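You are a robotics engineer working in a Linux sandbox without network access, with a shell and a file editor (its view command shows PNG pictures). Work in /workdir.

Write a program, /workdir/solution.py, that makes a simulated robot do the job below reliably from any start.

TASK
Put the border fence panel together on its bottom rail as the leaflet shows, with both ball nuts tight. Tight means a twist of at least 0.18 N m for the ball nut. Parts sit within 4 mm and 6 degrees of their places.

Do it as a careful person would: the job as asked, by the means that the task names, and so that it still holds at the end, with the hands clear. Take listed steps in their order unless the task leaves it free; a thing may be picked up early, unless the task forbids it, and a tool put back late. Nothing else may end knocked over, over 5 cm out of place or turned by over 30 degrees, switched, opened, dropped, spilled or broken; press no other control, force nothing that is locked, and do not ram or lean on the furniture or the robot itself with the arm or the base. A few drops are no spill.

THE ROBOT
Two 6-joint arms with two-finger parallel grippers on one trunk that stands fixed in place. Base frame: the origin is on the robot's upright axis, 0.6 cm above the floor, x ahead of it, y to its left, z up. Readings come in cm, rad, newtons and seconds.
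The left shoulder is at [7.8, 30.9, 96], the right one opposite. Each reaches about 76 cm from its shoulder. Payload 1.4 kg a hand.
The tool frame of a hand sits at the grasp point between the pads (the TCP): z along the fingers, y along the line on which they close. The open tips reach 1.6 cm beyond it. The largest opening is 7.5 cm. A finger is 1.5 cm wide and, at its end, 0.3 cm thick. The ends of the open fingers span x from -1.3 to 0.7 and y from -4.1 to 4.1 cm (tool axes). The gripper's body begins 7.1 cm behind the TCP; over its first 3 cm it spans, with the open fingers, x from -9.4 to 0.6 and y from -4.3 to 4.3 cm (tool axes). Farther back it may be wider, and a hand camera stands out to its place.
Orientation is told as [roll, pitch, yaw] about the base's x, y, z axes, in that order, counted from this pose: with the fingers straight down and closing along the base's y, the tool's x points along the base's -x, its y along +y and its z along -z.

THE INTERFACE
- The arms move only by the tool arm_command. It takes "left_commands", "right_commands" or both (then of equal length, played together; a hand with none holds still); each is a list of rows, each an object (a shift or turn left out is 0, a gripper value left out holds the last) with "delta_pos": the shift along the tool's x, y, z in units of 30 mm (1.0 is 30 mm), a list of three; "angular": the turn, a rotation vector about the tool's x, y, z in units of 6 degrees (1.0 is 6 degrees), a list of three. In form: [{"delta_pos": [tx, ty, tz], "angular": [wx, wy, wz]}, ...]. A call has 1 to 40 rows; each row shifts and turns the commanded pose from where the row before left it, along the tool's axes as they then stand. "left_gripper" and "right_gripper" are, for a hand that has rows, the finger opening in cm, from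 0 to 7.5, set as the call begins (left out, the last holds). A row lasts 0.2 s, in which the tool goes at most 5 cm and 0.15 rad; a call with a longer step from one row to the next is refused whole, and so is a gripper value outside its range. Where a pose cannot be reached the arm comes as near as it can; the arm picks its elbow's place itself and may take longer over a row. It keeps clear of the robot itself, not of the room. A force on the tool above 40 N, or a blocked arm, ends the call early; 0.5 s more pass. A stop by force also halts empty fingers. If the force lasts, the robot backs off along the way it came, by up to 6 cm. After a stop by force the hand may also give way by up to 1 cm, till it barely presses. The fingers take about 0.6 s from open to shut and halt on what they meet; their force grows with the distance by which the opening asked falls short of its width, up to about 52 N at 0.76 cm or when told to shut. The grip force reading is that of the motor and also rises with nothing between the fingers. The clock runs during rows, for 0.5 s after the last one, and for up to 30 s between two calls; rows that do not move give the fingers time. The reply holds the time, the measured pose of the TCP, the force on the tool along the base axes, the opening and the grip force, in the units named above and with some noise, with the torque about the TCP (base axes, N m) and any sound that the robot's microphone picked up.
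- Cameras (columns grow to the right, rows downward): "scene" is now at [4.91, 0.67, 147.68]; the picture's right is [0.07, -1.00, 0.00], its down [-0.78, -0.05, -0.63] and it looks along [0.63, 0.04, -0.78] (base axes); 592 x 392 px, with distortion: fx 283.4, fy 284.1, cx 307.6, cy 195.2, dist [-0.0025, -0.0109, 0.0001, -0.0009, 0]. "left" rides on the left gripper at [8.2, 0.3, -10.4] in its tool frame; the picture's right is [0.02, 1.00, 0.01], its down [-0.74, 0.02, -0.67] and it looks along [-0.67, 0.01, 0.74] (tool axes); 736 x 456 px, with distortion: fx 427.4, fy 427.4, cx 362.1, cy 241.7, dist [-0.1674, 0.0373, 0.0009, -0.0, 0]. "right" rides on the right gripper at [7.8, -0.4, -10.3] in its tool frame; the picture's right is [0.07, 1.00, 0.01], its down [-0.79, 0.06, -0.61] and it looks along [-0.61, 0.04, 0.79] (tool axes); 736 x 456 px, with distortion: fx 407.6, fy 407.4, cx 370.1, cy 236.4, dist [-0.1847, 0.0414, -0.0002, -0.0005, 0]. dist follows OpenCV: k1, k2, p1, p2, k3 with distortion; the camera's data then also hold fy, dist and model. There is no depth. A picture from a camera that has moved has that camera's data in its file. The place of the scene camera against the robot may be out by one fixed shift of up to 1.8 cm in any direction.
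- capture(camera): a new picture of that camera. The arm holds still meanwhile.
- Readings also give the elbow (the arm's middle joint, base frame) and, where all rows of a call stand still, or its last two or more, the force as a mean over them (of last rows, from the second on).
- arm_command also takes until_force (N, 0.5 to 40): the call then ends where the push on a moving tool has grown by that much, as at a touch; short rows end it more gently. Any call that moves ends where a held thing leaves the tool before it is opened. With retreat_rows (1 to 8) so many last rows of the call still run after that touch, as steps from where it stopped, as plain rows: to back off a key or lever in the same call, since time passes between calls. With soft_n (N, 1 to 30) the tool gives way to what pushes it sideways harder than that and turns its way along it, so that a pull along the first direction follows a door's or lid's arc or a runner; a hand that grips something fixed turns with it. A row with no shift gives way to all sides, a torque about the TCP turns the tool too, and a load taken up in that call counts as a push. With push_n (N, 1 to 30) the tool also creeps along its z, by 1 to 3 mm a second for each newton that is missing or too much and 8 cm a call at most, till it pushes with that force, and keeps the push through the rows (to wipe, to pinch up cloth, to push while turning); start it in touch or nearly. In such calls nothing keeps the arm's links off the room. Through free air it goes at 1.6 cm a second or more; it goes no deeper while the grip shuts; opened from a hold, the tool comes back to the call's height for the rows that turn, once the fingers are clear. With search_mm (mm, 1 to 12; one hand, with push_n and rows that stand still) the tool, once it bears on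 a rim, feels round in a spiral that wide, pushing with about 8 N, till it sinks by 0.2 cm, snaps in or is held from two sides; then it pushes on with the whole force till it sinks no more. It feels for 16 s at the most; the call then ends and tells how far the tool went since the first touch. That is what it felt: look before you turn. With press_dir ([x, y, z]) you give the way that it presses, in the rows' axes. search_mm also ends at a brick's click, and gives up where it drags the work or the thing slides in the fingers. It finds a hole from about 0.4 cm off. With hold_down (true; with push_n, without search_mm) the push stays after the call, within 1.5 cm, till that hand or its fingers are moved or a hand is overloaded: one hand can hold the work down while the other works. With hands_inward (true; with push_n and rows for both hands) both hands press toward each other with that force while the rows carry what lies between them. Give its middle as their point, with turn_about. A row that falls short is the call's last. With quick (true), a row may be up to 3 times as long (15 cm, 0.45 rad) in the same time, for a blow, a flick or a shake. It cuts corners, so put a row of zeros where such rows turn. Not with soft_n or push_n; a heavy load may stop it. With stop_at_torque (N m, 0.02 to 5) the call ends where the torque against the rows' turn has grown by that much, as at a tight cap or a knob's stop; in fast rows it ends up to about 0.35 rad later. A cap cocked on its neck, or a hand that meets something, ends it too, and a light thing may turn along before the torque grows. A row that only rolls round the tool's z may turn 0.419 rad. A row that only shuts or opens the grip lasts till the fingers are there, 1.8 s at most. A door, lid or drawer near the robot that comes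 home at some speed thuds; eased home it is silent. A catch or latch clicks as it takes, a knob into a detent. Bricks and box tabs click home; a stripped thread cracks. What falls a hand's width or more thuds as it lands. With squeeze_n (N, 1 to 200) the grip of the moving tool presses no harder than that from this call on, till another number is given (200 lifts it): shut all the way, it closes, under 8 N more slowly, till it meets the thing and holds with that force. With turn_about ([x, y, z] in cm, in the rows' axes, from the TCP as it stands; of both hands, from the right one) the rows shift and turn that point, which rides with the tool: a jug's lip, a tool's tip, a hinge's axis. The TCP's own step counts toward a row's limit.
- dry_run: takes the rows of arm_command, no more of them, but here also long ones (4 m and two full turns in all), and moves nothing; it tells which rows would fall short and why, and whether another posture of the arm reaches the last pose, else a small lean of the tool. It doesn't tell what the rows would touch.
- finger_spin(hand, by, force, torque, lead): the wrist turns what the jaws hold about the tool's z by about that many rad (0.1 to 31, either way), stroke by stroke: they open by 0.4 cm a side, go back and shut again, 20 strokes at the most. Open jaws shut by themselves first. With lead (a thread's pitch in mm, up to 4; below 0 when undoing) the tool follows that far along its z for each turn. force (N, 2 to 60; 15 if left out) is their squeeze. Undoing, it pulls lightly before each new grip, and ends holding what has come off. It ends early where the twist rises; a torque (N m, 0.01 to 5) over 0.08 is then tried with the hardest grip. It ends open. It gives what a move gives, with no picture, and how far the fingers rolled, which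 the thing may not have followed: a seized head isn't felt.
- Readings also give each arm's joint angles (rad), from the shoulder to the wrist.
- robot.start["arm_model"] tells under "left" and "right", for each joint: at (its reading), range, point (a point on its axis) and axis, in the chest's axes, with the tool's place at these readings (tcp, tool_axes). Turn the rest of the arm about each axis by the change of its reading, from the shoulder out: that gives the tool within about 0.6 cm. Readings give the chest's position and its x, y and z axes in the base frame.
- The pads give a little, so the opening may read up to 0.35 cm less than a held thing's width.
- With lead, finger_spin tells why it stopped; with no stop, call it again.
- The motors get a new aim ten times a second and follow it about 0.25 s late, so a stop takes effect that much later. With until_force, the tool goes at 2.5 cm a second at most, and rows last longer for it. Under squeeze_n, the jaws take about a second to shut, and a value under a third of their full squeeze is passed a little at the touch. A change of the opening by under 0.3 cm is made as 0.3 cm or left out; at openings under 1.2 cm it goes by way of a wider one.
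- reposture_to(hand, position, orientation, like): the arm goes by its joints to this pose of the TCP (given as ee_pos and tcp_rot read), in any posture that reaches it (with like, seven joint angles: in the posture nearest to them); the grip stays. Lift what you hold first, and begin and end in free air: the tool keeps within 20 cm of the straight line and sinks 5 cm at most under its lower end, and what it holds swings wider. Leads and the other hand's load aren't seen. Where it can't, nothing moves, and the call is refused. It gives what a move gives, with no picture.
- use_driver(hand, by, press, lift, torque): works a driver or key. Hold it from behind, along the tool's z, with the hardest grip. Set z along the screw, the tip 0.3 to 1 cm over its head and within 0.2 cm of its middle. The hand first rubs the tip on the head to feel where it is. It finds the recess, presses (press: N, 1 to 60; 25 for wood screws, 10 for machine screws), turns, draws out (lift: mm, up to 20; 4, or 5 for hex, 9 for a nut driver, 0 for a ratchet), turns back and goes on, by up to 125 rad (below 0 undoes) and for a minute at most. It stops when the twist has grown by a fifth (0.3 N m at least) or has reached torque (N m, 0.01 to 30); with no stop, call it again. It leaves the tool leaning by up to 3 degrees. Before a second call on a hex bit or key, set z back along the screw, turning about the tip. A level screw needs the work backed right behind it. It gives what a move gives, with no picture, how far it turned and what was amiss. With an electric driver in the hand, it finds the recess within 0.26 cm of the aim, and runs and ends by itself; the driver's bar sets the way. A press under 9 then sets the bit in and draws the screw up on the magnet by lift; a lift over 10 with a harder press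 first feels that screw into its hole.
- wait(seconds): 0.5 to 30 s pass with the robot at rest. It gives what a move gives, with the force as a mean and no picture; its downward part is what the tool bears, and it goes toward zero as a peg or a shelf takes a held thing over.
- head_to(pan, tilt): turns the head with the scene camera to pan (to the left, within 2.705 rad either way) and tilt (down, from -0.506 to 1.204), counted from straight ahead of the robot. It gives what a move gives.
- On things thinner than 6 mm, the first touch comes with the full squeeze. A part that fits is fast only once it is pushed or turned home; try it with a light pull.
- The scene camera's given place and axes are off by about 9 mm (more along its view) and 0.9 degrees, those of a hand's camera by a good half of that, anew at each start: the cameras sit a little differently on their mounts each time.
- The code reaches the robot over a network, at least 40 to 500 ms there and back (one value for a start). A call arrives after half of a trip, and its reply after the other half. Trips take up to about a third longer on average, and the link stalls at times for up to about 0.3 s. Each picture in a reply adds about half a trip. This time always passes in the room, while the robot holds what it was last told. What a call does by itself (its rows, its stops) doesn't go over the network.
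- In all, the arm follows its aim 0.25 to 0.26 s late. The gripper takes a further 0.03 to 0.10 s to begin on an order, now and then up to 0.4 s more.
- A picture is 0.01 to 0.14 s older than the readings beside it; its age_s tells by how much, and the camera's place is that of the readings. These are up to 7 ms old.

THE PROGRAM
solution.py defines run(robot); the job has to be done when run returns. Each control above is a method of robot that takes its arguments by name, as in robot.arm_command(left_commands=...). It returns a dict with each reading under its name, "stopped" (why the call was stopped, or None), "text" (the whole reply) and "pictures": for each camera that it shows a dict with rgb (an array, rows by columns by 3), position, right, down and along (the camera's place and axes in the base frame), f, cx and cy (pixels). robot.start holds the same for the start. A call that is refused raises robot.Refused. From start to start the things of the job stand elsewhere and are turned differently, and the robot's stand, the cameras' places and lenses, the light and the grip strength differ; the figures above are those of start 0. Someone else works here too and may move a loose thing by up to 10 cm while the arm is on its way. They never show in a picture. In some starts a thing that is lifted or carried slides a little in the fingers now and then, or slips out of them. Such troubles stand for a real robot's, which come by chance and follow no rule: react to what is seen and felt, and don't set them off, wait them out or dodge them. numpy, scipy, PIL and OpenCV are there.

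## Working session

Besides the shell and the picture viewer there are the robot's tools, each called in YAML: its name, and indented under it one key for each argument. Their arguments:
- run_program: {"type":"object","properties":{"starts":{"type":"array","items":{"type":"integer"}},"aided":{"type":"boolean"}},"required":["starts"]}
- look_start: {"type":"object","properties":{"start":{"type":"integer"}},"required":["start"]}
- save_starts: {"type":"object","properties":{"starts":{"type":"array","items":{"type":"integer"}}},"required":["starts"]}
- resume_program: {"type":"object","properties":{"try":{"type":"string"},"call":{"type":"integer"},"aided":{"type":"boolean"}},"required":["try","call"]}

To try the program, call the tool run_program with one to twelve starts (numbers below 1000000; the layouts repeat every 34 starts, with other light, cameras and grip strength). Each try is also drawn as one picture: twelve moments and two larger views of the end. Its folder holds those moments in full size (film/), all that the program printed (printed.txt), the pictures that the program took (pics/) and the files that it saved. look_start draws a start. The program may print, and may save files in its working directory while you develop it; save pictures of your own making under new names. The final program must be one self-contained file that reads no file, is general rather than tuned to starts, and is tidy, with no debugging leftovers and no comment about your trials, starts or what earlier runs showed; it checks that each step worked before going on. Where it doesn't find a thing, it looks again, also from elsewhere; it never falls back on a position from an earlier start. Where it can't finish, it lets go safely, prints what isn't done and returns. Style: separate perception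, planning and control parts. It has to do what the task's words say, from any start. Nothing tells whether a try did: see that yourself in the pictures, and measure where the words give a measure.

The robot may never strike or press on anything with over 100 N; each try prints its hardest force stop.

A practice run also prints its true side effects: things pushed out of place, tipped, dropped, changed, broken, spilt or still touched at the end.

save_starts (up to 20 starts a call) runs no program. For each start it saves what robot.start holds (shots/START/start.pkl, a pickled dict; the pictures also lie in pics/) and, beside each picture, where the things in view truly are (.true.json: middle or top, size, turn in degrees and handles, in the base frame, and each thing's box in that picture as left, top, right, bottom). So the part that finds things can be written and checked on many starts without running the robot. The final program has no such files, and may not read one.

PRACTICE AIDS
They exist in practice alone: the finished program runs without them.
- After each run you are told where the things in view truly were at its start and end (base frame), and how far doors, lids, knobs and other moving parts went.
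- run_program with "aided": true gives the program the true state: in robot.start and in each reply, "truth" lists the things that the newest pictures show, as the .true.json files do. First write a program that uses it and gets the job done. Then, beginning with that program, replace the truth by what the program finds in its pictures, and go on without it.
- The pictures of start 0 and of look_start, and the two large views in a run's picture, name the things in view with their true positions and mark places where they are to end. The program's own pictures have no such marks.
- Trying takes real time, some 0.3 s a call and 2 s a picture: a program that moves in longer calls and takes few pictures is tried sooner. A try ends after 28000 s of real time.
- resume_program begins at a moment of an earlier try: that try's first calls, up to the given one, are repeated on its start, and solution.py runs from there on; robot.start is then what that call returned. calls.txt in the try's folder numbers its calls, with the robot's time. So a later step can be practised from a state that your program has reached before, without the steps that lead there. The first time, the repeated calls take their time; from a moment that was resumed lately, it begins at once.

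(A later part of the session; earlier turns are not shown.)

```bash
cd /workdir/dev; grep -E "MOVE|SETBACK|PUT|PANEL|!!" ../runs/056_start110/log.txt | cut -c1-260 | sed -n 12,30p
```

```text
[167 392] PUT picket shoe (8.4, np.float64(0.55)) true [8.25 0.3  4.52] yaw 1 tilt 0 | believed [8.3  0.13 4.52] yaw 0.1 lean 0.1
[168 392] MOVE plain picket left [44.29 52.56 85.88] cost 0.0 hold [ 0.   -0.26 14.85] tilt 40 open 2.8 -8.4
[179 412] MOVE plain picket left [44.11 52.46 93.39] cost 0.0 hold [ 0.   -0.19 14.83] tilt 41 open 2.4 -8.4
[180 415] !! arm_command stopped in row 8 (left hand): the held thing left the tool; the commanded pose is now the measured one heard: thud | stopped in row 8 (left hand): the held thing left the tool; the commanded pose is now the measured one
[182 423] SETBACK the plain picket is not in the fingers
[223 566] MOVE plain picket left [45.87 34.52 85.83] cost 0.0 hold [ 0.   -0.29 14.83] tilt 46 open 2.8 -8.4
[234 592] MOVE plain picket left [45.12 34.43 92.75] cost 0.0 hold [ 0.   -0.26 14.89] tilt 46 open 2.4 -8.4
[252 623] PUT plain picket (-8.4, np.float64(0.33)) true [-8.44 -0.27 10.95] yaw 0 tilt 2 | believed [-8.47 -0.08 11.02] yaw 0.3 lean 0.7
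[253 623] MOVE twisted picket left [45.35 40.52 86.83] cost 0.0 hold [-0.   -0.15 17.84] tilt 22 open 2.8 -2.8
[268 652] MOVE twisted picket left [45.19 40.69 93.88] cost 0.0 hold [-0.01 -0.27 17.99] tilt 24 open 2.4 -2.8
[295 714] PUT twisted picket (-2.8, np.float64(0.19)) true [-2.83  0.01 12.01] yaw 1 tilt 0 | believed [-2.85 -0.02 12.  ] yaw 0.4 lean 0.1
[296 714] MOVE twisted picket left [44.8  46.55 86.85] cost 0.0 hold [ 0.   -0.22 17.79] tilt 34 open 2.8 2.8
[307 741] MOVE twisted picket left [44.63 46.47 94.22] cost 0.0 hold [-0.01 -0.4  17.64] tilt 35 open 2.4 2.8
[333 795] PUT twisted picket (2.8, np.float64(0.22)) true [ 2.83 -0.01 12.01] yaw 1 tilt 0 | believed [ 2.78 -0.01 11.97] yaw 0.5 lean 0.5
[442 1182] MOVE end post left [35.65 38.55 85.02] cost 0.0 hold [-0.   -0.26 13.82] tilt 40 open 3.7 -14.0
[454 1202] MOVE end post left [35.38 38.47 92.34] cost 0.0 hold [-0.   -0.27 13.82] tilt 40 open 3.2 -14.0
[469 1227] PUT end post (-14.0, np.float64(0.16)) true [-14.06  -0.06  10.28] yaw 1 tilt 0 | believed [-14.01  -0.05  10.23] yaw -0.2 lean 0.1
[470 1227] MOVE end post left [34.85 46.82 85.03] cost 0.1 hold [-0.   -0.29 11.19] tilt 46 open 3.7 14.0
[481 1246] MOVE end post left [34.72 46.72 92.25] cost 0.1 hold [-0.   -0.23 11.17] tilt 46 open 3.2 14.0
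```

View /workdir/runs/056_start110/film.png

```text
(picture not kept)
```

```bash
cd /workdir/runs; for d in 03[6-9]_* 04*_* 05*_*; do [ -f $d/log.txt ] && grep -E "MOVE|left the tool|not in the fingers" $d/log.txt | awk -v d=$d '/MOVE/{k=$4" "$5;n++} /left the tool/{printf "%s %s LEFT(move %d); ", d,k,n} /not in the fingers/{printf "%s %s NIF(move %d); ", d,k,n}'; done; echo; cd ../dev; sed -n 95,330p src/10_model.py
```

```text
036_start13 picket shoe LEFT(move 5); 036_start13 picket shoe NIF(move 5); 038_start3 ball nut LEFT(move 28); 042_start17 picket shoe LEFT(move 5); 042_start17 picket shoe NIF(move 5); 042_start17 punched top LEFT(move 28); 042_start17 punched top NIF(move 28); 042_start17 punched top LEFT(move 30); 042_start17 punched top NIF(move 30); 042_start17 punched top LEFT(move 31); 042_start17 punched top NIF(move 31); 042_start21 picket shoe NIF(move 1); 042_start47 picket shoe LEFT(move 8); 042_start47 picket shoe NIF(move 8); 044_start38 punched top LEFT(move 22); 044_start38 punched top NIF(move 22); 044_start5 ball nut LEFT(move 26); 044_start6 ball nut LEFT(move 26); 044_start6 ball nut LEFT(move 26); 044_start6 ball nut LEFT(move 30); 044_start6 ball nut LEFT(move 30); 044_start6 ball nut LEFT(move 30); 046_start13 ball nut LEFT(move 29); 046_start13 ball nut LEFT(move 31); 046_start13 ball nut LEFT(move 31); 046_start44 ball nut LEFT(move 28); 046_start44 ball nut LEFT(move 28); 046_start45 ball nut LEFT(move 28); 046_start45 ball nut LEFT(move 28); 046_start45 ball nut LEFT(move 28); 046_start45 ball nut LEFT(move 28); 046_start45 ball nut LEFT(move 28); 046_start45 ball nut LEFT(move 28); 046_start45 ball nut LEFT(move 28); 046_start55 picket shoe LEFT(move 9); 046_start55 picket shoe NIF(move 9); 047_start39 ball nut LEFT(move 26); 048_start27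 ball nut LEFT(move 37); 048_start27 ball nut NIF(move 37); 048_start28 picket shoe LEFT(move 6); 048_start28 picket shoe NIF(move 6); 048_start29 picket shoe LEFT(move 1); 048_start29 picket shoe NIF(move 1); 048_start29 picket shoe LEFT(move 2); 048_start29 picket shoe NIF(move 2); 048_start29 picket shoe LEFT(move 10); 048_start29 picket shoe NIF(move 10); 052_start62 plain picket LEFT(move 12); 052_start62 plain picket NIF(move 12); 052_start62 ball nut LEFT(move 41); 052_start62 ball nut NIF(move 41); 052_start63 end post LEFT(move 20); 052_start63 end post NIF(move 20); 052_start63 ball nut LEFT(move 31); 052_start63 ball nut NIF(move 31); 052_start63 ball nut LEFT(move 34); 052_start63 ball nut NIF(move 34); 052_start66 ball nut LEFT(move 27); 056_start110 plain picket LEFT(move 10); 056_start110 plain picket NIF(move 10); 056_start116 ball nut LEFT(move 27); 056_start116 ball nut NIF(move 27); 056_start96 picket shoe LEFT(move 6); 056_start96 picket shoe NIF(move 6); 056_start97 picket shoe LEFT(move 3); 056_start97 picket shoe NIF(move 3); 
def heading(frame):
    return np.arctan2(frame[1, 0], frame[0, 0])


def lean(frame):
    return np.arccos(np.clip(frame[2, 2], -1, 1))


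def spin(frame):
    """How far a leaning frame is turned about its own z, counted from where its x points downhill."""
    return np.arctan2(frame[2, 1], -frame[2, 0])


def wrap(angle, period=2 * np.pi):
    return (angle + period / 2) % period - period / 2


# =============================================================================
# Model: arm kinematics, from the arm's foot at shoulder height
# =============================================================================

SIDES = {"left": 1, "right": -1}
JOINT_AXES = (Z, Y, Y, Y, Z, X)
LINK_STEPS = np.array([(0, 0, 0), (2, 0, 0), (0, 0, 26.4), (24.5, 0, 6), (7.4, 0, 0), (0, 0, 0)])
FULL_SPAN, STRAIGHT_ELBOW = 51.6, -1.33
FLANGE = pose([[0, 0, 1], [0, 1, 0], [-1, 0, 0]], (16.63, 0, -4.4))
JOINT_LOW = np.array([-2.2, -1.536, -1.536, -1.536, -1.45, -2.059])
JOINT_HIGH = np.array([2.2, 2.059, 1.483, 1.536, 1.45, 2.059])
FINGERS_DOWN = np.diag([-1.0, 1.0, -1.0, 1.0])
LINK_MASSES = np.array([0, 1.5, 1.0, 0.45, 0.4, 0.7])
LINK_CENTRES = np.array([(0, 0, 0), (0, 0, 13), (12, 0, 5), (5, 0, 2), (2, 0, 0), (8, 0, -1)], float)


def tool_axes(yaw, tilt):
    """Fingers down, then leaning by tilt toward the compass direction yaw."""
    return turn(Z, yaw) @ turn(Y, -np.asarray(tilt)) @ FINGERS_DOWN


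def link_frames(joints):
    """The six links and the tool, for one or many sets of joint angles."""
    frames = []
    for k, axis in enumerate(JOINT_AXES):
        step = turn(axis, joints[..., k])
        step[..., :3, 3] = LINK_STEPS[k]
        frames.append(frames[-1] @ step if frames else step)
    return np.stack(frames + [frames[-1] @ FLANGE], axis=-3)


def forward(joints):
    return link_frames(joints)[..., 6, :, :]


def solve_joints(tool):
    """Elbow-up joint angles for one or many tool poses; NaN if out of reach."""
    upper, fore = LINK_STEPS[2, 2], norm(LINK_STEPS[3])
    wrist = tool @ inverse(FLANGE)
    yaw = np.arctan2(wrist[..., 1, 3], wrist[..., 0, 3])
    wrist = turn(Z, -yaw) @ wrist
    side = np.arcsin(np.clip(wrist[..., 1, 0], -1, 1))
    pitch = np.arctan2(-wrist[..., 2, 0], wrist[..., 0, 0])
    out = wrist[..., 0, 3] - LINK_STEPS[1, 0] - LINK_STEPS[4, 0] * np.cos(pitch)
    rise = wrist[..., 2, 3] + LINK_STEPS[4, 0] * np.sin(pitch)
    span = np.hypot(out, rise)
    with np.errstate(invalid="ignore"):
        at_shoulder = np.arccos((upper ** 2 + span ** 2 - fore ** 2) / (2 * upper * span))
        at_elbow = np.arccos((upper ** 2 + fore ** 2 - span ** 2) / (2 * upper * fore))
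    shoulder = QUARTER - np.arctan2(rise, out) - at_shoulder
    elbow = QUARTER + np.arctan2(LINK_STEPS[3, 2], LINK_STEPS[3, 0]) - at_elbow
    rest = turn(Z, -side) @ turn(Y, -pitch) @ wrist
    roll = np.arctan2(rest[..., 2, 1], rest[..., 1, 1])
    return np.stack([yaw, shoulder, elbow, pitch - shoulder - elbow, side, roll], axis=-1)


def joint_twists(frames, seen_from):
    """Columns: the twist of a frame for a unit turn of each joint."""
    local = inverse(seen_from) @ frames[:6]
    axes = local[range(6), :3, JOINT_AXES]
    return np.vstack([np.cross(local[:, :3, 3], axes).T, axes.T])


def gravity_torques(joints):
    frames = link_frames(joints)[..., :6, :, :]
    origins = frames[..., :3, 3]
    centres = np.einsum("...kij,kj->...ki", frames[..., :3, :3], LINK_CENTRES) + origins
    torques = []
    for k, axis in enumerate(JOINT_AXES):
        lever = np.einsum("k,...ki->...i", LINK_MASSES[k:], centres[..., k:, :] - origins[..., k:k + 1, :])
        along = frames[..., k, :3, axis]
        torques.append(0.0981 * (along[..., 1] * lever[..., 0] - along[..., 0] * lever[..., 1]))
    return np.stack(torques, axis=-1)


# =============================================================================
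# Model: shapes
# =============================================================================

SLAB_NORMALS = unit(np.array([v for v in itertools.product((1, 0, -1), repeat=3) if v > (0, 0, 0)], float))


def ring(z, half_x, half_y=None, sides=4, x=0.0, y=0.0, bevel=0.0):
    """A level, anticlockwise outline: a rectangle, a bevelled square or a circle."""
    if bevel:
        cut = 1 - bevel
        corners = np.array([(1, -cut), (1, cut), (cut, 1), (-cut, 1), (-1, cut), (-1, -cut), (-cut, -1), (cut, -1)])
    elif sides == 4:
        corners = np.array([(1, -1), (1, 1), (-1, 1), (-1, -1)])
    else:
        angles = np.arange(sides) * 2 * np.pi / sides
        corners = np.c_[np.cos(angles), np.sin(angles)]
    return np.c_[corners * (half_x, half_y or half_x) + (x, y), np.full(len(corners), z)]


class Shape:
    """A union of roughly convex solids, with the edges that a camera can see. If it is motley,
    its solids differ in colour and show against each other."""

    def __init__(self, is_motley=False):
        self.is_motley, self.solids = is_motley, []
        self.ends = np.zeros((0, 2, 3))
        self.normals = np.zeros((0, 2, 3))
        self.owner = np.zeros(0, int)
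        self.is_rim = np.zeros(0, bool)

    def _add_edges(self, starts, stops, first, second, is_rim=False):
        count = starts.size // 3
        self.ends = np.r_[self.ends, np.stack([starts, stops], -2).reshape(-1, 2, 3)]
        self.normals = np.r_[self.normals, np.stack([first, second], -2).reshape(-1, 2, 3)]
        self.owner = np.r_[self.owner, np.full(count, len(self.solids) - 1)]
        self.is_rim = np.r_[self.is_rim, np.full(count, is_rim)]

    def skin(self, rings, foot=True, head=True, outline=True):
        """Adds the solid through the rings; foot and head tell if its end edges show."""
        rings = np.array(rings)
        self.solids.append(rings.reshape(-1, 3))
        if outline:
            following = np.roll(rings, -1, axis=1)
            walls = unit(np.cross(following[1:] - rings[:-1], rings[1:] - following[:-1]))
            cap = np.tile(UP, (1, rings.shape[1], 1))
            faces = np.r_[-cap, walls, cap]
            levels = slice(0 if foot else 1, None if head else -1)
            self._add_edges(rings[levels], following[levels], faces[:-1][levels], faces[1:][levels])
            self._add_edges(rings[:-1], rings[1:], walls, np.roll(walls, 1, axis=1))
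        return self

    def solid(self, levels, foot=True, head=True, outline=True, **section):
        return self.skin([ring(*level, **section) for level in levels], foot, head, outline)

    def hole(self, z, half, facing=1, **section):
        """Adds the rim of a hole in the solid added last."""
        rim = ring(z, half, **section)
        following = np.roll(rim, -1, axis=0)
        outward = unit(rim + following - 2 * rim.mean(axis=0))
        self._add_edges(rim, following, np.tile(facing * UP, (len(rim), 1)), outward, True)
        return self

    def add(self, other, frame):
        """Adds another shape that has this pose."""
        self.ends = np.r_[self.ends, apply(frame, other.ends)]
        self.normals = np.r_[self.normals, other.normals @ frame[:3, :3].T]
        self.owner, self.is_rim = np.r_[self.owner, other.owner + len(self.solids)], np.r_[self.is_rim, other.is_rim]
        self.solids += [apply(frame, solid) for solid in other.solids]

    def _spread_inside(self, count):
        """Points well inside the solids that lie far from each other."""
        random, pool = np.random.default_rng(0), []
        for solid in self.solids:
            ends = solid[random.integers(len(solid), size=(2, 200))]
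            points, middle = ends[0] + random.uniform(size=(200, 1)) * (ends[1] - ends[0]), solid.mean(axis=0)
            pool.append(middle + (points - middle) * np.maximum(0.6, 1 - 3 / np.ptp(solid, axis=0)))
        pool = np.concatenate(pool)
        chosen = [pool[norm(pool - self.centre).argmin()]]
        while len(chosen) < count:
            chosen.append(pool[cdist(pool, chosen).min(axis=1).argmax()])
        return np.array(chosen)

    def finish(self):
        reach = [points @ SLAB_NORMALS.T for points in self.solids]
        self.slabs = np.array([(r.min(axis=0), r.max(axis=0)) for r in reach])
        self.boxes = np.array([(points.min(axis=0), points.max(axis=0)) for points in self.solids])
        low, high = self.boxes[:, 0].min(axis=0), self.boxes[:, 1].max(axis=0)
        self.centre, self.extent = (low + high) / 2, high - low
        self.core = self._spread_inside(14)
        return self


RAIL_FEET, HOLE_FLOOR, RAIL_TOP = 0.8, 1.2, 3.6
PICKET_PLACES, POST_PLACES = (-8.4, -2.8, 2.8, 8.4), (-14.0, 14.0)
SHOE_HEIGHT = 1.7
PLAIN_LENGTH, TWISTED_LENGTH = 19.5, 21.5
POST_SHOULDER, POST_LENGTH = 16.0, 18.0
TOP_RAIL_THICKNESS = 0.8
BALL_HEIGHT, BALL_RADIUS = 2.67, 1.6
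THREAD_LEAD = 0.125 / (2 * np.pi)
SOCKET_DEPTH = 1.6
BOARD_THICKNESS = 0.9
RACK_FLOOR, RACK_TOP, RACK_DEPTH = 1.2, 3.9, 9.5
RACK_POSTS, RACK_PICKETS = (-4.0, 4.0), (-8.7, -2.9, 2.9, 8.7)


def bottom_rail_shape():
    shape = Shape().solid([(RAIL_FEET, 16, 1.6), (RAIL_TOP, 16, 1.6)], foot=False)
    for x in PICKET_PLACES:
        shape.hole(RAIL_TOP, 0.65, x=x)
    for x in POST_PLACES:
        shape.hole(RAIL_TOP, 1.05, x=x)
    for x in POST_PLACES:
        shape.solid([(0, 2, 6.5), (RAIL_FEET, 2, 6.5)], x=x)
    return shape.finish()


def top_rail_shape():
    shape = Shape().solid([(0, 15.5, 1.25), (TOP_RAIL_THICKNESS, 15.5, 1.25)])
    for z, facing in ((TOP_RAIL_THICKNESS, 1), (0, -1)):
        for x in PICKET_PLACES:
            shape.hole(z, 0.72, facing, x=x)
        for x in POST_PLACES:
            shape.hole(z, 0.5, facing, x=x, sides=16)
    return shape.finish()


def shoe_shape():
    shape = Shape().solid([(0, 1.4), (0.9, 1.4), (SHOE_HEIGHT, 0.9)], bevel=0.13)
    return shape.hole(SHOE_HEIGHT, 0.65).hole(0, 0.65, -1).finish()


def picket_shape(length, twist=None):
    """A square bar; between the two heights of a twist it makes one whole turn."""
    foot, head = [(0, 0.42), (0.18, 0.6)], [(length - 0.18, 0.6), (length, 0.42)]
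    if twist is None:
        return Shape().solid(foot + head, bevel=0.1).finish()
    low, high = twist
    shape = Shape().solid(foot + [(low, 0.6)], head=False, bevel=0.1).solid([(high, 0.6)] + head, foot=False, bevel=0.1)
    rings = [apply(turn(Z, 2 * np.pi * share), ring(low + share * (high - low), 0.6, bevel=0.1))
             for share in np.linspace(0, 1, 33)]
    shape.skin(rings, foot=False, head=False)
    shape.normals[(np.ptp(shape.ends[..., 2], axis=1) == 0) & (shape.owner == 2)] = 0
```

```bash
cd /workdir/dev; cat src/40_finder.py
```

```text
# =============================================================================
# Perception: finding things whose places are not known
# =============================================================================

CLOSE_VIEW = 42.0
LOOK_ALIKES = ((POST,), (PLAIN, TWISTED), (TOP_RAIL,), (FINIAL,), (SHOE, NUT))


def bench_grid(world, step, low=(14, -85), high=(95, 85)):
    """Points on the bench and its boards, as far as an arm can reach and a little more."""
    xs, ys = np.meshgrid(*(np.arange(first, last, step) for first, last in zip(low, high)))
    points = np.c_[xs.ravel(), ys.ravel(), np.zeros(xs.size)]
    points = points[np.hypot(points[:, 0] - 6, np.abs(points[:, 1]) - 30) < 90]
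    points[:, 2] = world.support(points)
    return points


@dataclass
class Guess:
    """Where a thing may be, with spreads in world axes about its middle, and what it stands in or on."""
    kind: Kind
    place: np.ndarray
    spread: tuple
    holder: Frame
    merit: float = 0.0


class Finder:
    """Searches one picture: first by colour, then by edges, and last by fitting the outline.

    The unknown parts are those that this picture has not borne out; they are looked for anew.
    """

    def __init__(self, world, picture, camera, unknown=()):
        self.world, self.picture, self.camera, self.unknown = world, picture, camera, list(unknown)
        self.is_close, self.to_eye = camera is not world.head, inverse(camera.pose)
        self.pixel = 1.15 * (camera.pose[2, 3] - world.bench + 4) / picture.focal
        self.edges = picture.edge_maps((0, 0), picture.valid.shape[::-1])
        self.warmth, self.masks = self._colours()

    def pixels(self, points):
        return self.picture.project(apply(self.to_eye, points))

    def cells(self, points):
        """Row and column of the points; those outside the picture fall on its rim."""
        pixels, (rows, columns) = self.pixels(points) + 0.5, self.picture.valid.shape
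        return pixels[..., 1].clip(0, rows - 1).astype(int), pixels[..., 0].clip(0, columns - 1).astype(int)

    def window(self, width):
        return np.ones((int(width / self.pixel) | 1,) * 2, np.uint8)

    def uncovered(self, boards=False, cloths=True):
        """Which pixels show neither the robot nor a known thing."""
        world, eye, mask = self.world, self.camera.pose, self.picture.valid.astype(np.uint8)
        solids = [apply(part.pose, solid * part.size) for part in world.parts if part not in self.unknown
                  for solid in part.shape.solids[int(part.kind in (RACK, BOARD) and not boards):]]
        solids += [apply(world.table.pose, list(itertools.product(*zip(low + (0, 2, 1), high - (0, 2, 3)))))
                   for low, high in world.cloth_boxes() if cloths] + ROBOT_BODY.solids[:1]
        for arm in world.arms.values():
            solids += [apply(arm.pose, solid) for solid in hand_shape(arm.opening).solids]
            if arm is not self.camera.parent:
                solids += [centre + ring(0, radius + 0.5, sides=12) @ eye[:3, :3].T
                           for centre, radius in zip(*arm.spheres(arm.joints, arm.opening))]
        for solid in solids:
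            if ((solid - eye[:3, 3]) @ eye[:3, 2]).min() > 1:
                cv2.fillConvexPoly(mask, cv2.convexHull(np.round(self.pixels(solid)).astype(np.int32)), 0)
        return cv2.erode(mask, np.ones((3, 3), np.uint8)) > 0

    def _colours(self):
        """How warm each pixel is and which material it may show, judged against the colour of the bench."""
        rgb = cv2.GaussianBlur(self.picture.rgb, (0, 0), 0.7)
        spots = bench_grid(self.world, 1.0, (28, -60), (80, 60))
        if self.world.front is not None:
            spots = spots[(self.world.inside_boards(spots) < 0) & (self.world.inside_bench(spots) > 0)]
        samples = rgb[self.cells(spots)][self.uncovered()[self.cells(spots)]]
        red, green, blue = samples.T
        samples = samples[(green > 55) & (red < 1.45 * blue)]
        shade = rgb / (np.median(samples, axis=0) if len(samples) > 20 else np.median(rgb)) + 0.03
        red, green, blue = np.moveaxis(shade, 2, 0)
        light, warmth = shade.mean(axis=2), (red - blue) / (red + blue)
        purple = cv2.GaussianBlur((red + blue - 2 * green) / (3 * light), (0, 0), 0.7)
        darkness = light / cv2.morphologyEx(light, cv2.MORPH_CLOSE, self.window(9))
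        glow = warmth - cv2.morphologyEx(warmth, cv2.MORPH_OPEN, self.window(5))
        iron = ((darkness < 0.75) & (warmth < 0.12)) | ((darkness < 0.5) & (warmth < 0.3))
        return warmth, {
            "iron": iron, "steel": iron | ((purple > 0.012) & (warmth < 0.15) & (light < 1.3)),
            "brass": (warmth > 0.3) & (glow > 0.07) & (purple < 0.05), "wood": warmth > 0.14,
            "paper": cv2.erode(darkness, self.window(8)) < 0.75,
            "bench": (np.abs(warmth) < 0.08) & (darkness > 0.6) & (light > 0.35)}

    def colour_shares(self, spots, offsets, mask, least):
        """Which spots have enough of these offsets on the mask: 1 is right, -1 wrong and 0 covered."""
        index, right, wrong = np.arange(len(spots)), np.zeros(len(spots)), np.zeros(len(spots))
        for some in np.split(offsets, (1, 4)):
            values = mask[self.cells(spots[index, None] + some)]
            right[index] += (values > 0).sum(axis=1)
            wrong[index] += (values < 0).sum(axis=1)
            index = index[wrong[index] <= 2 + right[index]]
        shares = right / (right + wrong + 1)
        return np.where((right > 0.35 * len(offsets)) & (shares > least), shares, 0)

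    def edge_merits(self, kind, turned, spots, edges):
        """How well the outline of a thing with these axes meets the picture's edges at each spot."""
        size, merits = self.world.size_of(kind), np.zeros(len(spots))
        tiles = np.floor(spots[:, :2] / (90 * self.pixel)) @ (1, 1000)
        for tile in np.unique(tiles):
            some = spots[tiles == tile]
            seen = self.to_eye @ shift(*some.mean(axis=0)) @ turned
            points, normals = OutlineFitter(self.picture, kind.shape, seen, size, np.eye(7), Screen()).outline(np.zeros(7))
            if len(points) > 15:
                few = np.searchsorted(np.cumsum(emphasis(normals)), np.linspace(0.01, 0.99, 50))
                ways = np.round(np.arctan2(normals[few, 1], normals[few, 0]) / np.pi * EDGE_DIRECTIONS).astype(int)
                cells = self.cells(some[:, None] + apply(turned, points[few] * size))
                merits[tiles == tile] = edges[(ways % EDGE_DIRECTIONS, *cells)].mean(axis=1)
        return merits

    def spots_for(self, kind, step):
        spots, eye = bench_grid(self.world, step), self.camera.pose[:3, 3]
        if kind in LOOSE_KINDS:
            spots = spots[self.world.inside_bench(spots) > (2.5 if kind in BARS else -0.5)]
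            for leaflet in self.world.of_kind(LEAFLET):
                along, back, _ = apply(inverse(leaflet.pose), spots).T
                spots = spots[(np.abs(along) > 19) | (back < 0)]
        else:
            spots[:, 2] = self.world.bench
            if kind is not BOTTOM_RAIL:
                spots = spots[norm(spots - self.world.rail.centre) < 48]
        return spots[norm(spots - eye) < CLOSE_VIEW + kind.shape.extent.max() / 2] if self.is_close else spots

    def guesses(self, kind, leaning, most):
        """The likeliest places for a thing of this kind that rests with this lean."""
        world, size = self.world, self.world.size_of(kind)
        rest = kind.resting(leaning, size)
        length = np.abs(rest[:2, :3] * kind.shape.extent).max()
        step = max(0.3, length / 45)
        turn_step = min(2 * step / length, 0.3 if self.is_close else 0.4)
        if kind.period > np.pi:
            yaws = heading(world.rail.pose) + np.arange(-0.6, 0.6, turn_step)
        else:
            yaws = np.arange(0, kind.period if np.sin(leaning) < 0.1 else 2 * np.pi, turn_step) - np.pi
        mask = np.where(self.masks[kind.material], 1, -1).astype(np.int8)
        mask *= self.uncovered(boards=kind is BOARD, cloths=kind.material != "iron")
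        edges = np.array([cv2.dilate(each, self.window(1.3 * step)) for each in self.edges])
        spots = self.spots_for(kind, step) + 0.6 * UP * (kind is TOP_RAIL or (kind in BARS and leaning > 0))
        near_material = cv2.dilate((mask > 0).astype(np.uint8), self.window(1 + length / 10))
        spots = spots[near_material[self.cells(spots + apply(rest, kind.shape.centre * size))] > 0]
        found = [np.zeros((0, 5))]
        for yaw in yaws:
            turned = turn(Z, yaw) @ rest
            shares = self.colour_shares(spots, apply(turned, kind.shape.core * size), mask, 0.6)
            good = np.flatnonzero(shares)
            merits = self.edge_merits(kind, turned, spots[good], edges) + 0.3 * shares[good]
            found.append(np.c_[spots[good], np.full(len(good), yaw), merits])
        found, chosen = np.concatenate(found), []
        while len(found) and len(chosen) < most and found[:, 4].max() > 0.45:
            best = found[found[:, 4].argmax()]
            chosen.append(best)
            is_crowded = sum(norm(each[:2] - best[:2]) < 2 for each in chosen) > self.is_close
            is_alike = is_crowded | (np.abs(wrap(found[:, 3] - best[3], np.ptp(yaws) + turn_step)) < 1.5 * turn_step)
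            found = found[~((norm(found[:, :2] - best[:2]) < 2) & is_alike)]
        return [Guess(kind, shift(*each[:3]) @ turn(Z, each[3]) @ rest,
                      self.spread_at(kind, each[:3], step, turn_step, leaning), world.table) for each in chosen]

    def spread_at(self, kind, spot, step, turn_step, leaning):
        """Small things may lean on a board's edge or on a neighbour, and long things that lie on whatever is under them."""
        height, tilt = 0.03, 0.003
        if kind is TOP_RAIL:
            height, tilt = 0.6, 0.05
        elif kind in BARS and leaning:
            height, tilt = 1.0, 0.12
        elif kind is LEAFLET:
            tilt = 0.03
        elif kind in SMALL_KINDS:
            may_lean = abs(self.world.inside_boards(spot)) < 2 or (kind is FINIAL and leaning in kind.props)
            height, tilt = (0.35, 0.17) if may_lean else (0.04, 0.015)
        return step, step, height, tilt, tilt, 0.6 * turn_step

    def over_edge(self, guess):
        """The same guess, but tipped over the edge of the nearest board."""
        world, eye, foot = self.world, self.camera.pose[:3, 3], guess.place[:3, 3]
        inward = unit(world.inside_boards(foot + np.eye(3)) - world.inside_boards(foot - np.eye(3)))
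        foot = eye + (foot - eye) * (world.bench + 0.55 - eye[Z]) / (foot - eye)[Z]
        place = shift(*foot) @ from_twist(np.r_[0, 0, 0, 0.42 * np.cross(inward, UP)]) @ pose(guess.place[:3, :3])
        return Guess(guess.kind, place, (0.35, 0.35, 0.1, 0.07, 0.07, 0.25), guess.holder)

    def hunch_guesses(self, kind):
        """Where a lost part may have stayed behind. What is let go of over its seat may hang above that."""
        height = {NUT: 0.6, FINIAL: 0.4, TOP_RAIL: 1.5, **dict.fromkeys(BARS, 1.0)}.get(kind, 0.05)
        spread = (0.4, 0.4, height, 0.03, 0.03, 0.5 / kind.shape.extent[0])
        return [Guess(kind, place, spread, self.world.rail) for lost, place in self.world.hunches if lost is kind]

    def rack_guesses(self, kind):
        holes = [(x, 0) for x in RACK_POSTS] if kind is POST else [(x, RACK_DEPTH) for x in RACK_PICKETS]
        return [Guess(kind, rack.pose @ shift(*self.world.size * np.r_[hole, RACK_FLOOR]),
                      (0.15, 0.15, 0.05, 0.006, 0.006, 0.01), rack) for rack in self.world.of_kind(RACK) for hole in holes]

    def all_guesses(self, kinds, fallen=False):
        """Guesses for things as they are laid out, or for bars that have fallen over."""
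        for kind in kinds:
            may_lie = kind not in BARS and (self.is_close or kind is not SHOE)
            for leaning in kind.leans if fallen else (0, *(kind.leans + kind.props) * may_lie):
                for guess in self.guesses(kind, leaning, 2 + 2 * kind.count):
                    yield guess
                    if kind is SHOE and not leaning and abs(self.world.inside_boards(guess.place[:3, 3])) < 2:
                        yield self.over_edge(guess)
            if not fallen:
                yield from self.hunch_guesses(kind) + (self.rack_guesses(kind) if kind in BARS else [])

    def share_in_view(self, part):
        return self.world.share_in_view(self.picture, self.camera.pose, self.camera.parent, part, self.unknown)

    def share_on_material(self, part, mask=True):
        points = apply(part.pose, part.shape.core * self.world.size)
        return (self.masks[part.kind.material] & mask)[self.cells(points)].mean()

    def is_gone(self, part, mask=True):
        """Whether the picture clearly shows that nothing of the kind is where the part should be."""
        is_near = not self.is_close or norm(part.centre - self.camera.pose[:3, 3]) < CLOSE_VIEW
        return is_near and self.share_in_view(part) > 0.8 and self.share_on_material(part, mask) < 0.15

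    def block_flaw(self, part, fit):
        """What a rack's fit loses in merit if its blocks do not look redder than its board."""
        if part.kind is not RACK:
            return 0
        rows = [(0, RACK_TOP), (RACK_DEPTH, RACK_TOP), (-6, BOARD_THICKNESS), (-9, BOARD_THICKNESS)]
        points = np.array([(x, y, z) for y, z in rows for x in np.linspace(-6.5, 6.5, 20)])
        red, green, _ = self.picture.rgb[self.cells(apply(part.pose @ from_twist(fit.change), points * part.size))].T
        blocks, board = np.percentile(((red - green) / (red + green + 1)).reshape(2, -1), 70, axis=1)
        return np.clip(0.3 - 5 * (blocks - board), 0, 0.3)

    def has_room(self, guess, centre, others):
        """Whether a thing with this middle keeps out of the other parts, and out of the rack's blocks."""
        for rack in self.world.of_kind(RACK):
            spot, boxes = apply(inverse(rack.pose), centre)[:2] / rack.size, rack.shape.boxes[1:, :, :2]
            if guess.holder is not rack and ((boxes[:, 0] < spot) & (spot < boxes[:, 1])).all(axis=1).any():
                return False
        return all(norm((centre - other.centre)[:2]) > 0.42 * (guess.kind.width + other.kind.width) for other in others)

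    def try_out(self, guess, least=np.inf):
        """Fits a guess and notes its merit. With enough of it, the thing joins the world."""
        world, kind = self.world, guess.kind
        others = [other for other in world.of_kind(*[kind] if guess.holder is world.rail else LOOSE_KINDS)
                  if other not in self.unknown and not other.is_held]
        part = Part(world, kind, guess.place, guess.holder)
        part.loosen(guess.spread, shift(*part.centre))
        share = self.share_in_view(part)
        fit = world.match(self.picture, self.camera, part) if share > (0.5 if self.is_close else 0.3) else None
        guess.merit = 0
        if fit and fit.shown > 0.4:
            centre = apply(part.pose @ from_twist(fit.change), part.shape.centre * world.size)
            if kind in FIXTURES or self.has_room(guess, centre, others):
                is_fallen = lean(guess.place) > 0.5 and not (kind is NUT and 1 < lean(guess.place) < QUARTER)
                oddness = is_fallen * (1 if kind is FINIAL and self.is_close else 2)
                oddness += (kind in BARS and guess.holder is world.table) + (guess.holder is world.rail)
                guess.merit = fit.merit - 0.2 * (1 - fit.shown) - 0.06 * oddness - self.block_flaw(part, fit)
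        if guess.merit < least:
            return world.forget(part)
        if guess.holder is world.table:
            part.loosen((8, 8, 0, 0, 0, 0.3 * (kind in FIXTURES)), shift(*part.centre))
        if self.is_close or kind is TOP_RAIL:
            part.note_sighting(self.camera)
        if part.certainty and kind not in (LEAFLET, BOARD):
            return world.accept(fit)
        return world.tie(part, self.camera, fit)

    def lacks(self, kinds):
        """From afar, look-alikes are only told apart by their number, and one too many is kept in mind."""
        known = [part for part in self.world.of_kind(*kinds) if part not in self.unknown]
        spare = SHOE in kinds and not self.is_close and self.world.missing(*kinds) > 0
        return len(known) < sum(kind.count for kind in kinds) + spare

    def find(self, kinds, guesses, least):
        """Adopts the best of the guesses, as long as the kit lacks things of these kinds."""
        guesses = list(guesses) if self.lacks(kinds) else []
        for guess in guesses:
            self.try_out(guess)
        for guess in sorted(guesses, key=lambda each: -each.merit):
            if guess.merit > least and self.lacks([guess.kind] if self.is_close else kinds):
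                self.try_out(guess, least)
        self.to_eye = inverse(self.camera.pose)

    def find_front(self):
        """The bench's front edge, which runs close before the boards, as a frame with x along it and y onto the bench."""
        yaws, gaps = (each.ravel() for each in np.meshgrid(np.arange(-0.6, 0.6, 0.01), np.arange(12, 40, 0.3)))
        frames = self.world.rail.pose @ turn(Z, yaws) @ shift(y=-gaps)
        oddness = 0.004 * gaps
        for board in self.world.of_kind(RACK, BOARD):
            corners = apply(board.pose, board.shape.solids[0] * board.size)
            margins = ((corners - frames[:, None, :3, 3]) * frames[:, None, :3, Y]).sum(axis=2).min(axis=1)
            oddness += 0.05 * np.maximum(np.abs(margins - 5.5) - 5, 0)
        along, inward, _, middle = np.moveaxis(frames[:, None, :3], -1, 0)
        line = middle + along * np.linspace(-62, 62, 50)[:, None]
        run = self.pixels(line[:, 30]) - self.pixels(line[:, 20])
        ways = np.round(np.arctan2(run[:, 0], -run[:, 1]) / np.pi * EDGE_DIRECTIONS).astype(int) % EDGE_DIRECTIONS
        on_bench = sum(self.masks["bench"][self.cells(line + depth * inward)] for depth in (1, 2.5, 4.5)) / 3
        shown = self.uncovered()[self.cells(line)]
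        contrast = norm(self.picture.rgb[self.cells(line + inward)] - self.picture.rgb[self.cells(line - inward)])
        merits = self.edges[(ways[:, None], *self.cells(line))] * on_bench ** 2 * contrast / (contrast + 15)
        return frames[np.argmax((merits * shown).sum(axis=1) / (shown.sum(axis=1) + 8) - oddness)]

    def _trace_side(self, board, frame, side, slack, shown):
        """How far the board reaches toward one side of a frame, and how clearly its edge shows there."""
        size, (low, high) = self.world.size, board.shape.boxes[0, :, :2]
        reach, ahead, _, behind = np.roll(np.r_[high, -low], -side) * size
        frame = frame @ turn(Z, side * QUARTER)
        height = BOARD_THICKNESS * size * (apply(inverse(frame), self.camera.pose[:3, 3])[0] < reach)
        outs = np.arange(reach - slack, reach + slack, 0.08)
        points = apply(frame, shift(outs[:, None], np.linspace(1.5 - behind, ahead - 1.5, 30), height)[..., :3, 3])
        inner, outer, beyond = (self.picture.sample(self.pixels(points + out * frame[:3, 0]), self.warmth)
                                for out in (-1.5 * self.pixel, 1.5 * self.pixel, 4.0))
        usable = shown[self.cells(points)]
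        steps = (inner - np.abs(outer)).clip(0, 0.4) * (outer < 0.6 * inner) * np.where(beyond < 0.6 * inner, 1, 0.4)
        steps = (steps * usable).sum(axis=1) / (usable.sum(axis=1) + 6)
        return (outs[steps.argmax()] if steps.max() > 0.07 else reach) / size, steps.max()

    def trace_boards(self, slack):
        """Finds the edges of the boards, whose sizes vary, within this distance of where they are thought to be."""
        shown = self.uncovered()
        for board in self.world.of_kind(RACK, BOARD):
            yaws = np.arange(-0.2, 0.2, 0.01) if board.kind is BOARD and not self.is_close else [0.0]
            sides = np.array([[self._trace_side(board, board.pose @ turn(Z, yaw), side, slack, shown)
                               for side in range(4)] for yaw in yaws])
            best = sides[..., 1].sum(axis=1).argmax()
            board.correct([0, 0, 0, 0, 0, yaws[best]])
            if board.kind is RACK:
                sides[best, ::2, 0] = RACK.shape.extent[0] / 2
            board.shape = board_shape(sides[best, :, 0], board.kind is RACK)

    def find_fixtures(self):
        world = self.world
        for kind in FIXTURES:
            if world.missing(kind) and (world.rail or kind is BOTTOM_RAIL):
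                self.find([kind], self.guesses(kind, 0, 4), 0.2 if kind is LEAFLET else 0.3)
            world.rail = next(iter(world.of_kind(BOTTOM_RAIL)), None)
        if world.front is None and not world.missing(*FIXTURES):
            self.trace_boards(7)
            world.front = self.find_front()
            self.find_cloths()

    def find_again(self, fixture, riders):
        """Looks round a fixture for a place where it fits clearly better with all that is on it, and notes it there."""
        world, start, kept = self.world, fixture.local, self.world.covariance.copy()

        def merit_at(place):
            fixture.local = place
            fit = world.match(self.picture, self.camera, fixture, riders)
            return fit.merit - self.block_flaw(fixture, fit) if fit and fit.shown > 0.3 else 0.3

        best, least = start, max(0.6, merit_at(start) + 0.15)
        fixture.upset(0.8)
        for guess in self.guesses(fixture.kind, 0, 5):
            offset = (guess.place - world.table.pose @ start)[:2, 3]
            place = shift(*offset) @ start @ turn(Z, wrap(heading(guess.place) - heading(start), np.pi))
            merit = merit_at(place) if norm(offset) < 13 else 0
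            if merit > least:
                least, best = merit, place
        fixture.local = best
        fit = best is not start and world.match(self.picture, self.camera, fixture, riders)
        world.covariance = kept
        if fit:
            fixture.upset(4)
            world.accept(fit)

    def find_cloths(self):
        """Notes the cloths, which are all that is large, warm in colour and not a board."""
        cloth = (self.masks["wood"] & self.uncovered(boards=True)).astype(np.uint8)
        cloth = cv2.morphologyEx(cv2.morphologyEx(cloth, cv2.MORPH_CLOSE, self.window(1.5)), cv2.MORPH_OPEN, self.window(5))
        spots = bench_grid(self.world, 2.5)
        self.world.cloth = spots[(cloth[self.cells(spots + 2 * UP)] > 0) & (np.abs(spots[:, 1]) > 15)]

    def find_parts(self):
        """Finds what the kit lacks, and drops the suspects that this explains or refutes."""
        world, least = self.world, 0.62 if self.is_close else 0.5
        for part in world.suspects if not self.is_close else []:
            world.forget(part)
        for kinds in LOOK_ALIKES:
            if kinds[0] in BARS:
                self.find(kinds, (guess for kind in kinds for guess in self.rack_guesses(kind)), least + 0.06)
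        for kinds in LOOK_ALIKES:
            self.find(kinds, self.all_guesses(kinds), least)
            standing = [part for part in world.of_kind(*kinds) if lean(part.pose) < 0.5]
            if kinds[0] in BARS and len(standing) < sum(kind.count for kind in kinds):
                self.find(kinds, self.all_guesses(kinds, fallen=True), least)
        unexplained = self.uncovered() | (self.uncovered(cloths=False) & self.masks["iron"])
        for part in self.unknown:
            heirs = [other for other in world.of_kind(*LOOSE_KINDS)
                     if other not in self.unknown and norm(other.centre - part.centre) < 2.5]
            for heir in heirs:
                heir.setbacks = part.setbacks
            if heirs or self.is_gone(part, unexplained):
                world.forget(part)
        world.hunches = [hunch for hunch in world.hunches if world.missing(hunch[0])]
        for part in world.unsure:
            kinds = next(kinds for kinds in LOOK_ALIKES if part.kind in kinds)
            if not world.missing(*([part.kind] if part.certainty else kinds)):
                world.forget(part)
```

```bash
cd /workdir/dev; sed -n 345,440p src/10_model.py; for r in 052_start62 052_start63; do grep -E "MOVE|SETBACK|PUT|!!" ../runs/$r/log.txt | grep -A5 -m1 "left the tool" | cut -c1-150; done
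```

```text
def finial_shape():
    collar = [(2.45, 0.42), (2.8, 0.8), (3.05, 0.45)]
    bud = [(3.1, 0.45), (3.5, 0.94), (3.8, 1.07), (4.2, 1.1), (4.6, 0.95), (5.2, 0.7), (6.0, 0.22)]
    return Shape().solid([(0, 1.0), (2.0, 1.0)]).solid(collar, sides=16).solid(bud, sides=24).finish()


def board_shape(reach=(13.2, 13.8, 13.2, 13.8), is_rack=False):
    """A board that reaches so far toward +x, +y, -x and -y. The rack has two blocks in which the
    bars stand, the pickets' toward +y. Its depth varies, so of its board only the sides are fitted."""
    right, back, left, front = reach
    levels = [(z, (right + left) / 2, (back + front) / 2) for z in (0, BOARD_THICKNESS)]
    shape = Shape(is_motley=True).solid(levels, x=(right - left) / 2, y=(back - front) / 2)
    if is_rack:
        shape.normals[np.ptp(shape.ends[..., 0], axis=1) > 0] = 0
        for y, halves in ((0, (7.0, 1.9)), (RACK_DEPTH, (11.6, 1.5))):
            shape.solid([(BOARD_THICKNESS, *halves), (RACK_TOP, *halves)], foot=False, y=y)
    return shape.finish()


def loaded_rack_shape():
    """The rack as it is first looked for: with the outlines of the bars that stand in it."""
    shape = board_shape((13.15, 13.0, 13.15, 12.0), is_rack=True)
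    for x in RACK_POSTS:
        shape.solid([(RACK_TOP, 1.0), (RACK_FLOOR + POST_SHOULDER, 1.0)], foot=False, x=x, bevel=0.13)
    for x in RACK_PICKETS:
        shape.solid([(RACK_TOP, 0.6), (RACK_FLOOR + PLAIN_LENGTH, 0.6)], foot=False, head=False, x=x, y=RACK_DEPTH)
    return shape


def leaflet_shape():
    """A card that leans back, toward +y, in three strips."""
    shape, edges = Shape(), [ring(24.6 * share, 20.0, 0.05, y=13.5 * share) for share in (0, 0.25, 0.6, 1)]
    for k in range(3):
        shape.skin(edges[k:k + 2], foot=k == 0, head=k == 2)
    return shape.finish()


@dataclass(frozen=True, eq=False)
class Kind:
    """A sort of thing: how it looks, its turning symmetry, how many the kit has, its width in
    the grip, its mass in kg, the leans in which it can lie, and those in which it may be propped."""
    name: str
    shape: Shape
    material: str
    period: float
    count: int = 1
    width: float = 0.0
    mass: float = 0.0
    leans: tuple = ()
    props: tuple = ()

    @functools.lru_cache(maxsize=64)
    def resting(self, leaning, size):
        """The pose in which it rests with this lean, with its middle over the origin."""
        turned = turn(Y, leaning)
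        lowest = min(apply(turned, solid)[:, 2].min() for solid in self.shape.solids)
        return shift(*-size * np.r_[apply(turned, self.shape.centre)[:2], lowest]) @ turned

    def settled(self, place, size):
        """The pose into which it tips when it is let go in this one."""
        leaning, spun = min((0, *self.leans), key=lambda each: abs(each - lean(place))), turn(Z, spin(place))
        return place @ inverse(self.resting(lean(place), size) @ spun) @ self.resting(leaning, size) @ spun


BOTTOM_RAIL = Kind("bottom rail", bottom_rail_shape(), "steel", np.pi)
SHOE = Kind("picket shoe", shoe_shape(), "iron", QUARTER, 4, 2.8, 0.05, (QUARTER, 122 * DEG, np.pi))
PLAIN = Kind("plain picket", picket_shape(PLAIN_LENGTH), "steel", QUARTER, 2, 1.2, 0.22, (QUARTER,))
TWISTED = Kind("twisted picket", picket_shape(TWISTED_LENGTH, (6.1, 15.45)), "steel", QUARTER, 2, 1.2, 0.24, (QUARTER,))
POST = Kind("end post", post_shape(), "steel", QUARTER, 2, 2.0, 0.15, (QUARTER,))
TOP_RAIL = Kind("punched top rail", top_rail_shape(), "steel", np.pi, 1, 2.5, 0.4)
NUT = Kind("ball nut", nut_shape(), "iron", 15 * DEG, 2, 2 * BALL_RADIUS, 0.12, (79 * DEG,), (45 * DEG, 107 * DEG))
FINIAL = Kind("bud finial", finial_shape(), "brass", QUARTER, 4, 2.0, 0.07, (88.5 * DEG,), (30 * DEG, 47 * DEG, 66 * DEG))
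RACK = Kind("bar rack", loaded_rack_shape(), "wood", 2 * np.pi)
BOARD = Kind("board", board_shape(), "wood", 2 * np.pi)
LEAFLET = Kind("leaflet", leaflet_shape(), "paper", 2 * np.pi)
BARS = (POST, PLAIN, TWISTED)
FIXTURES = (BOTTOM_RAIL, LEAFLET, RACK, BOARD)
SMALL_KINDS = (SHOE, NUT, FINIAL)
LOOSE_KINDS = (*BARS, TOP_RAIL, *SMALL_KINDS)

# Sections of a finger: z, back x, front x, inner and outer y from the opening.
FINGER_SECTIONS = np.array([
    (-7.0, -9.4, 0.8, 0.1, 2.0), (-4.3, -9.4, 0.8, 0.1, 2.0), (-3.2, -5.85, 0.70, 0.40, 1.49),
    (-2.0, -3.95, 0.67, 0.20, 1.0), (-0.9, -2.65, 0.65, 0.06, 0.65), (0.3, -1.55, 0.63, 0.0, 0.495),
    (1.48, -0.5, 0.6, 0.0, 0.29), (1.63, -0.35, 0.5, 0.04, 0.27)])
FULL_OPENING, PALM = 7.5, -5.7


def hand_shape(opening):
    """The fingers, whose ends have an outline, and the body behind them."""
    shape = Shape()
    for side in (1, -1):
        rings = [ring(z, (front - back) / 2, (outer - inner) / 2, x=(front + back) / 2,
[259 534] !! arm_command stopped in row 5 (right hand): the held thing left the tool; the commanded pose is now the measured one stopped in row 5 (rig
[260 536] SETBACK the plain picket is not in the fingers
[275 572] MOVE twisted picket left [49.77 38.25 85.65] cost 0.0 hold [ 0.   -0.26 17.58] tilt 40 open 2.8 -2.8
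[288 589] MOVE twisted picket left [49.69 38.23 92.93] cost 0.0 hold [-0.01 -0.35 17.5 ] tilt 40 open 2.4 -2.8
[309 620] PUT twisted picket (-2.8, np.float64(0.25)) true [-2.84  0.02 11.9 ] yaw 1 tilt 0 | believed [-3.04  0.03 11.9 ] yaw -0.7 lean 1.4
[310 620] MOVE twisted picket left [51.72 32.6  85.64] cost 0.7 hold [-0.   -0.32 19.27] tilt 52 open 2.8 2.8
[410 782] !! arm_command stopped in row 9 (left hand): the held thing left the tool; the commanded pose is now the measured one stopped in row 9 (left
[410 782] SETBACK the end post is not in the fingers
[423 811] MOVE end post left [43.   21.11 84.68] cost 1.0 hold [ 0.   -0.11 13.7 ] tilt 16 open 3.6 [33.   18.   75.31]
[433 824] MOVE end post left [42.89 21.1  91.92] cost 1.0 hold [ 0.   -0.07 13.76] tilt 16 open 3.2 [33.   16.   75.31]
[443 836] PUT end post None true [-25.14 -13.03   9.95] yaw -17 tilt 0 | believed [-25.28 -12.86   9.94] yaw -18.2 lean 0.3
[444 836] MOVE end post right [32.64 16.01 84.61] cost 0.0 hold [ 0.34 -0.   13.52] tilt 58 open 3.6 14.0
```

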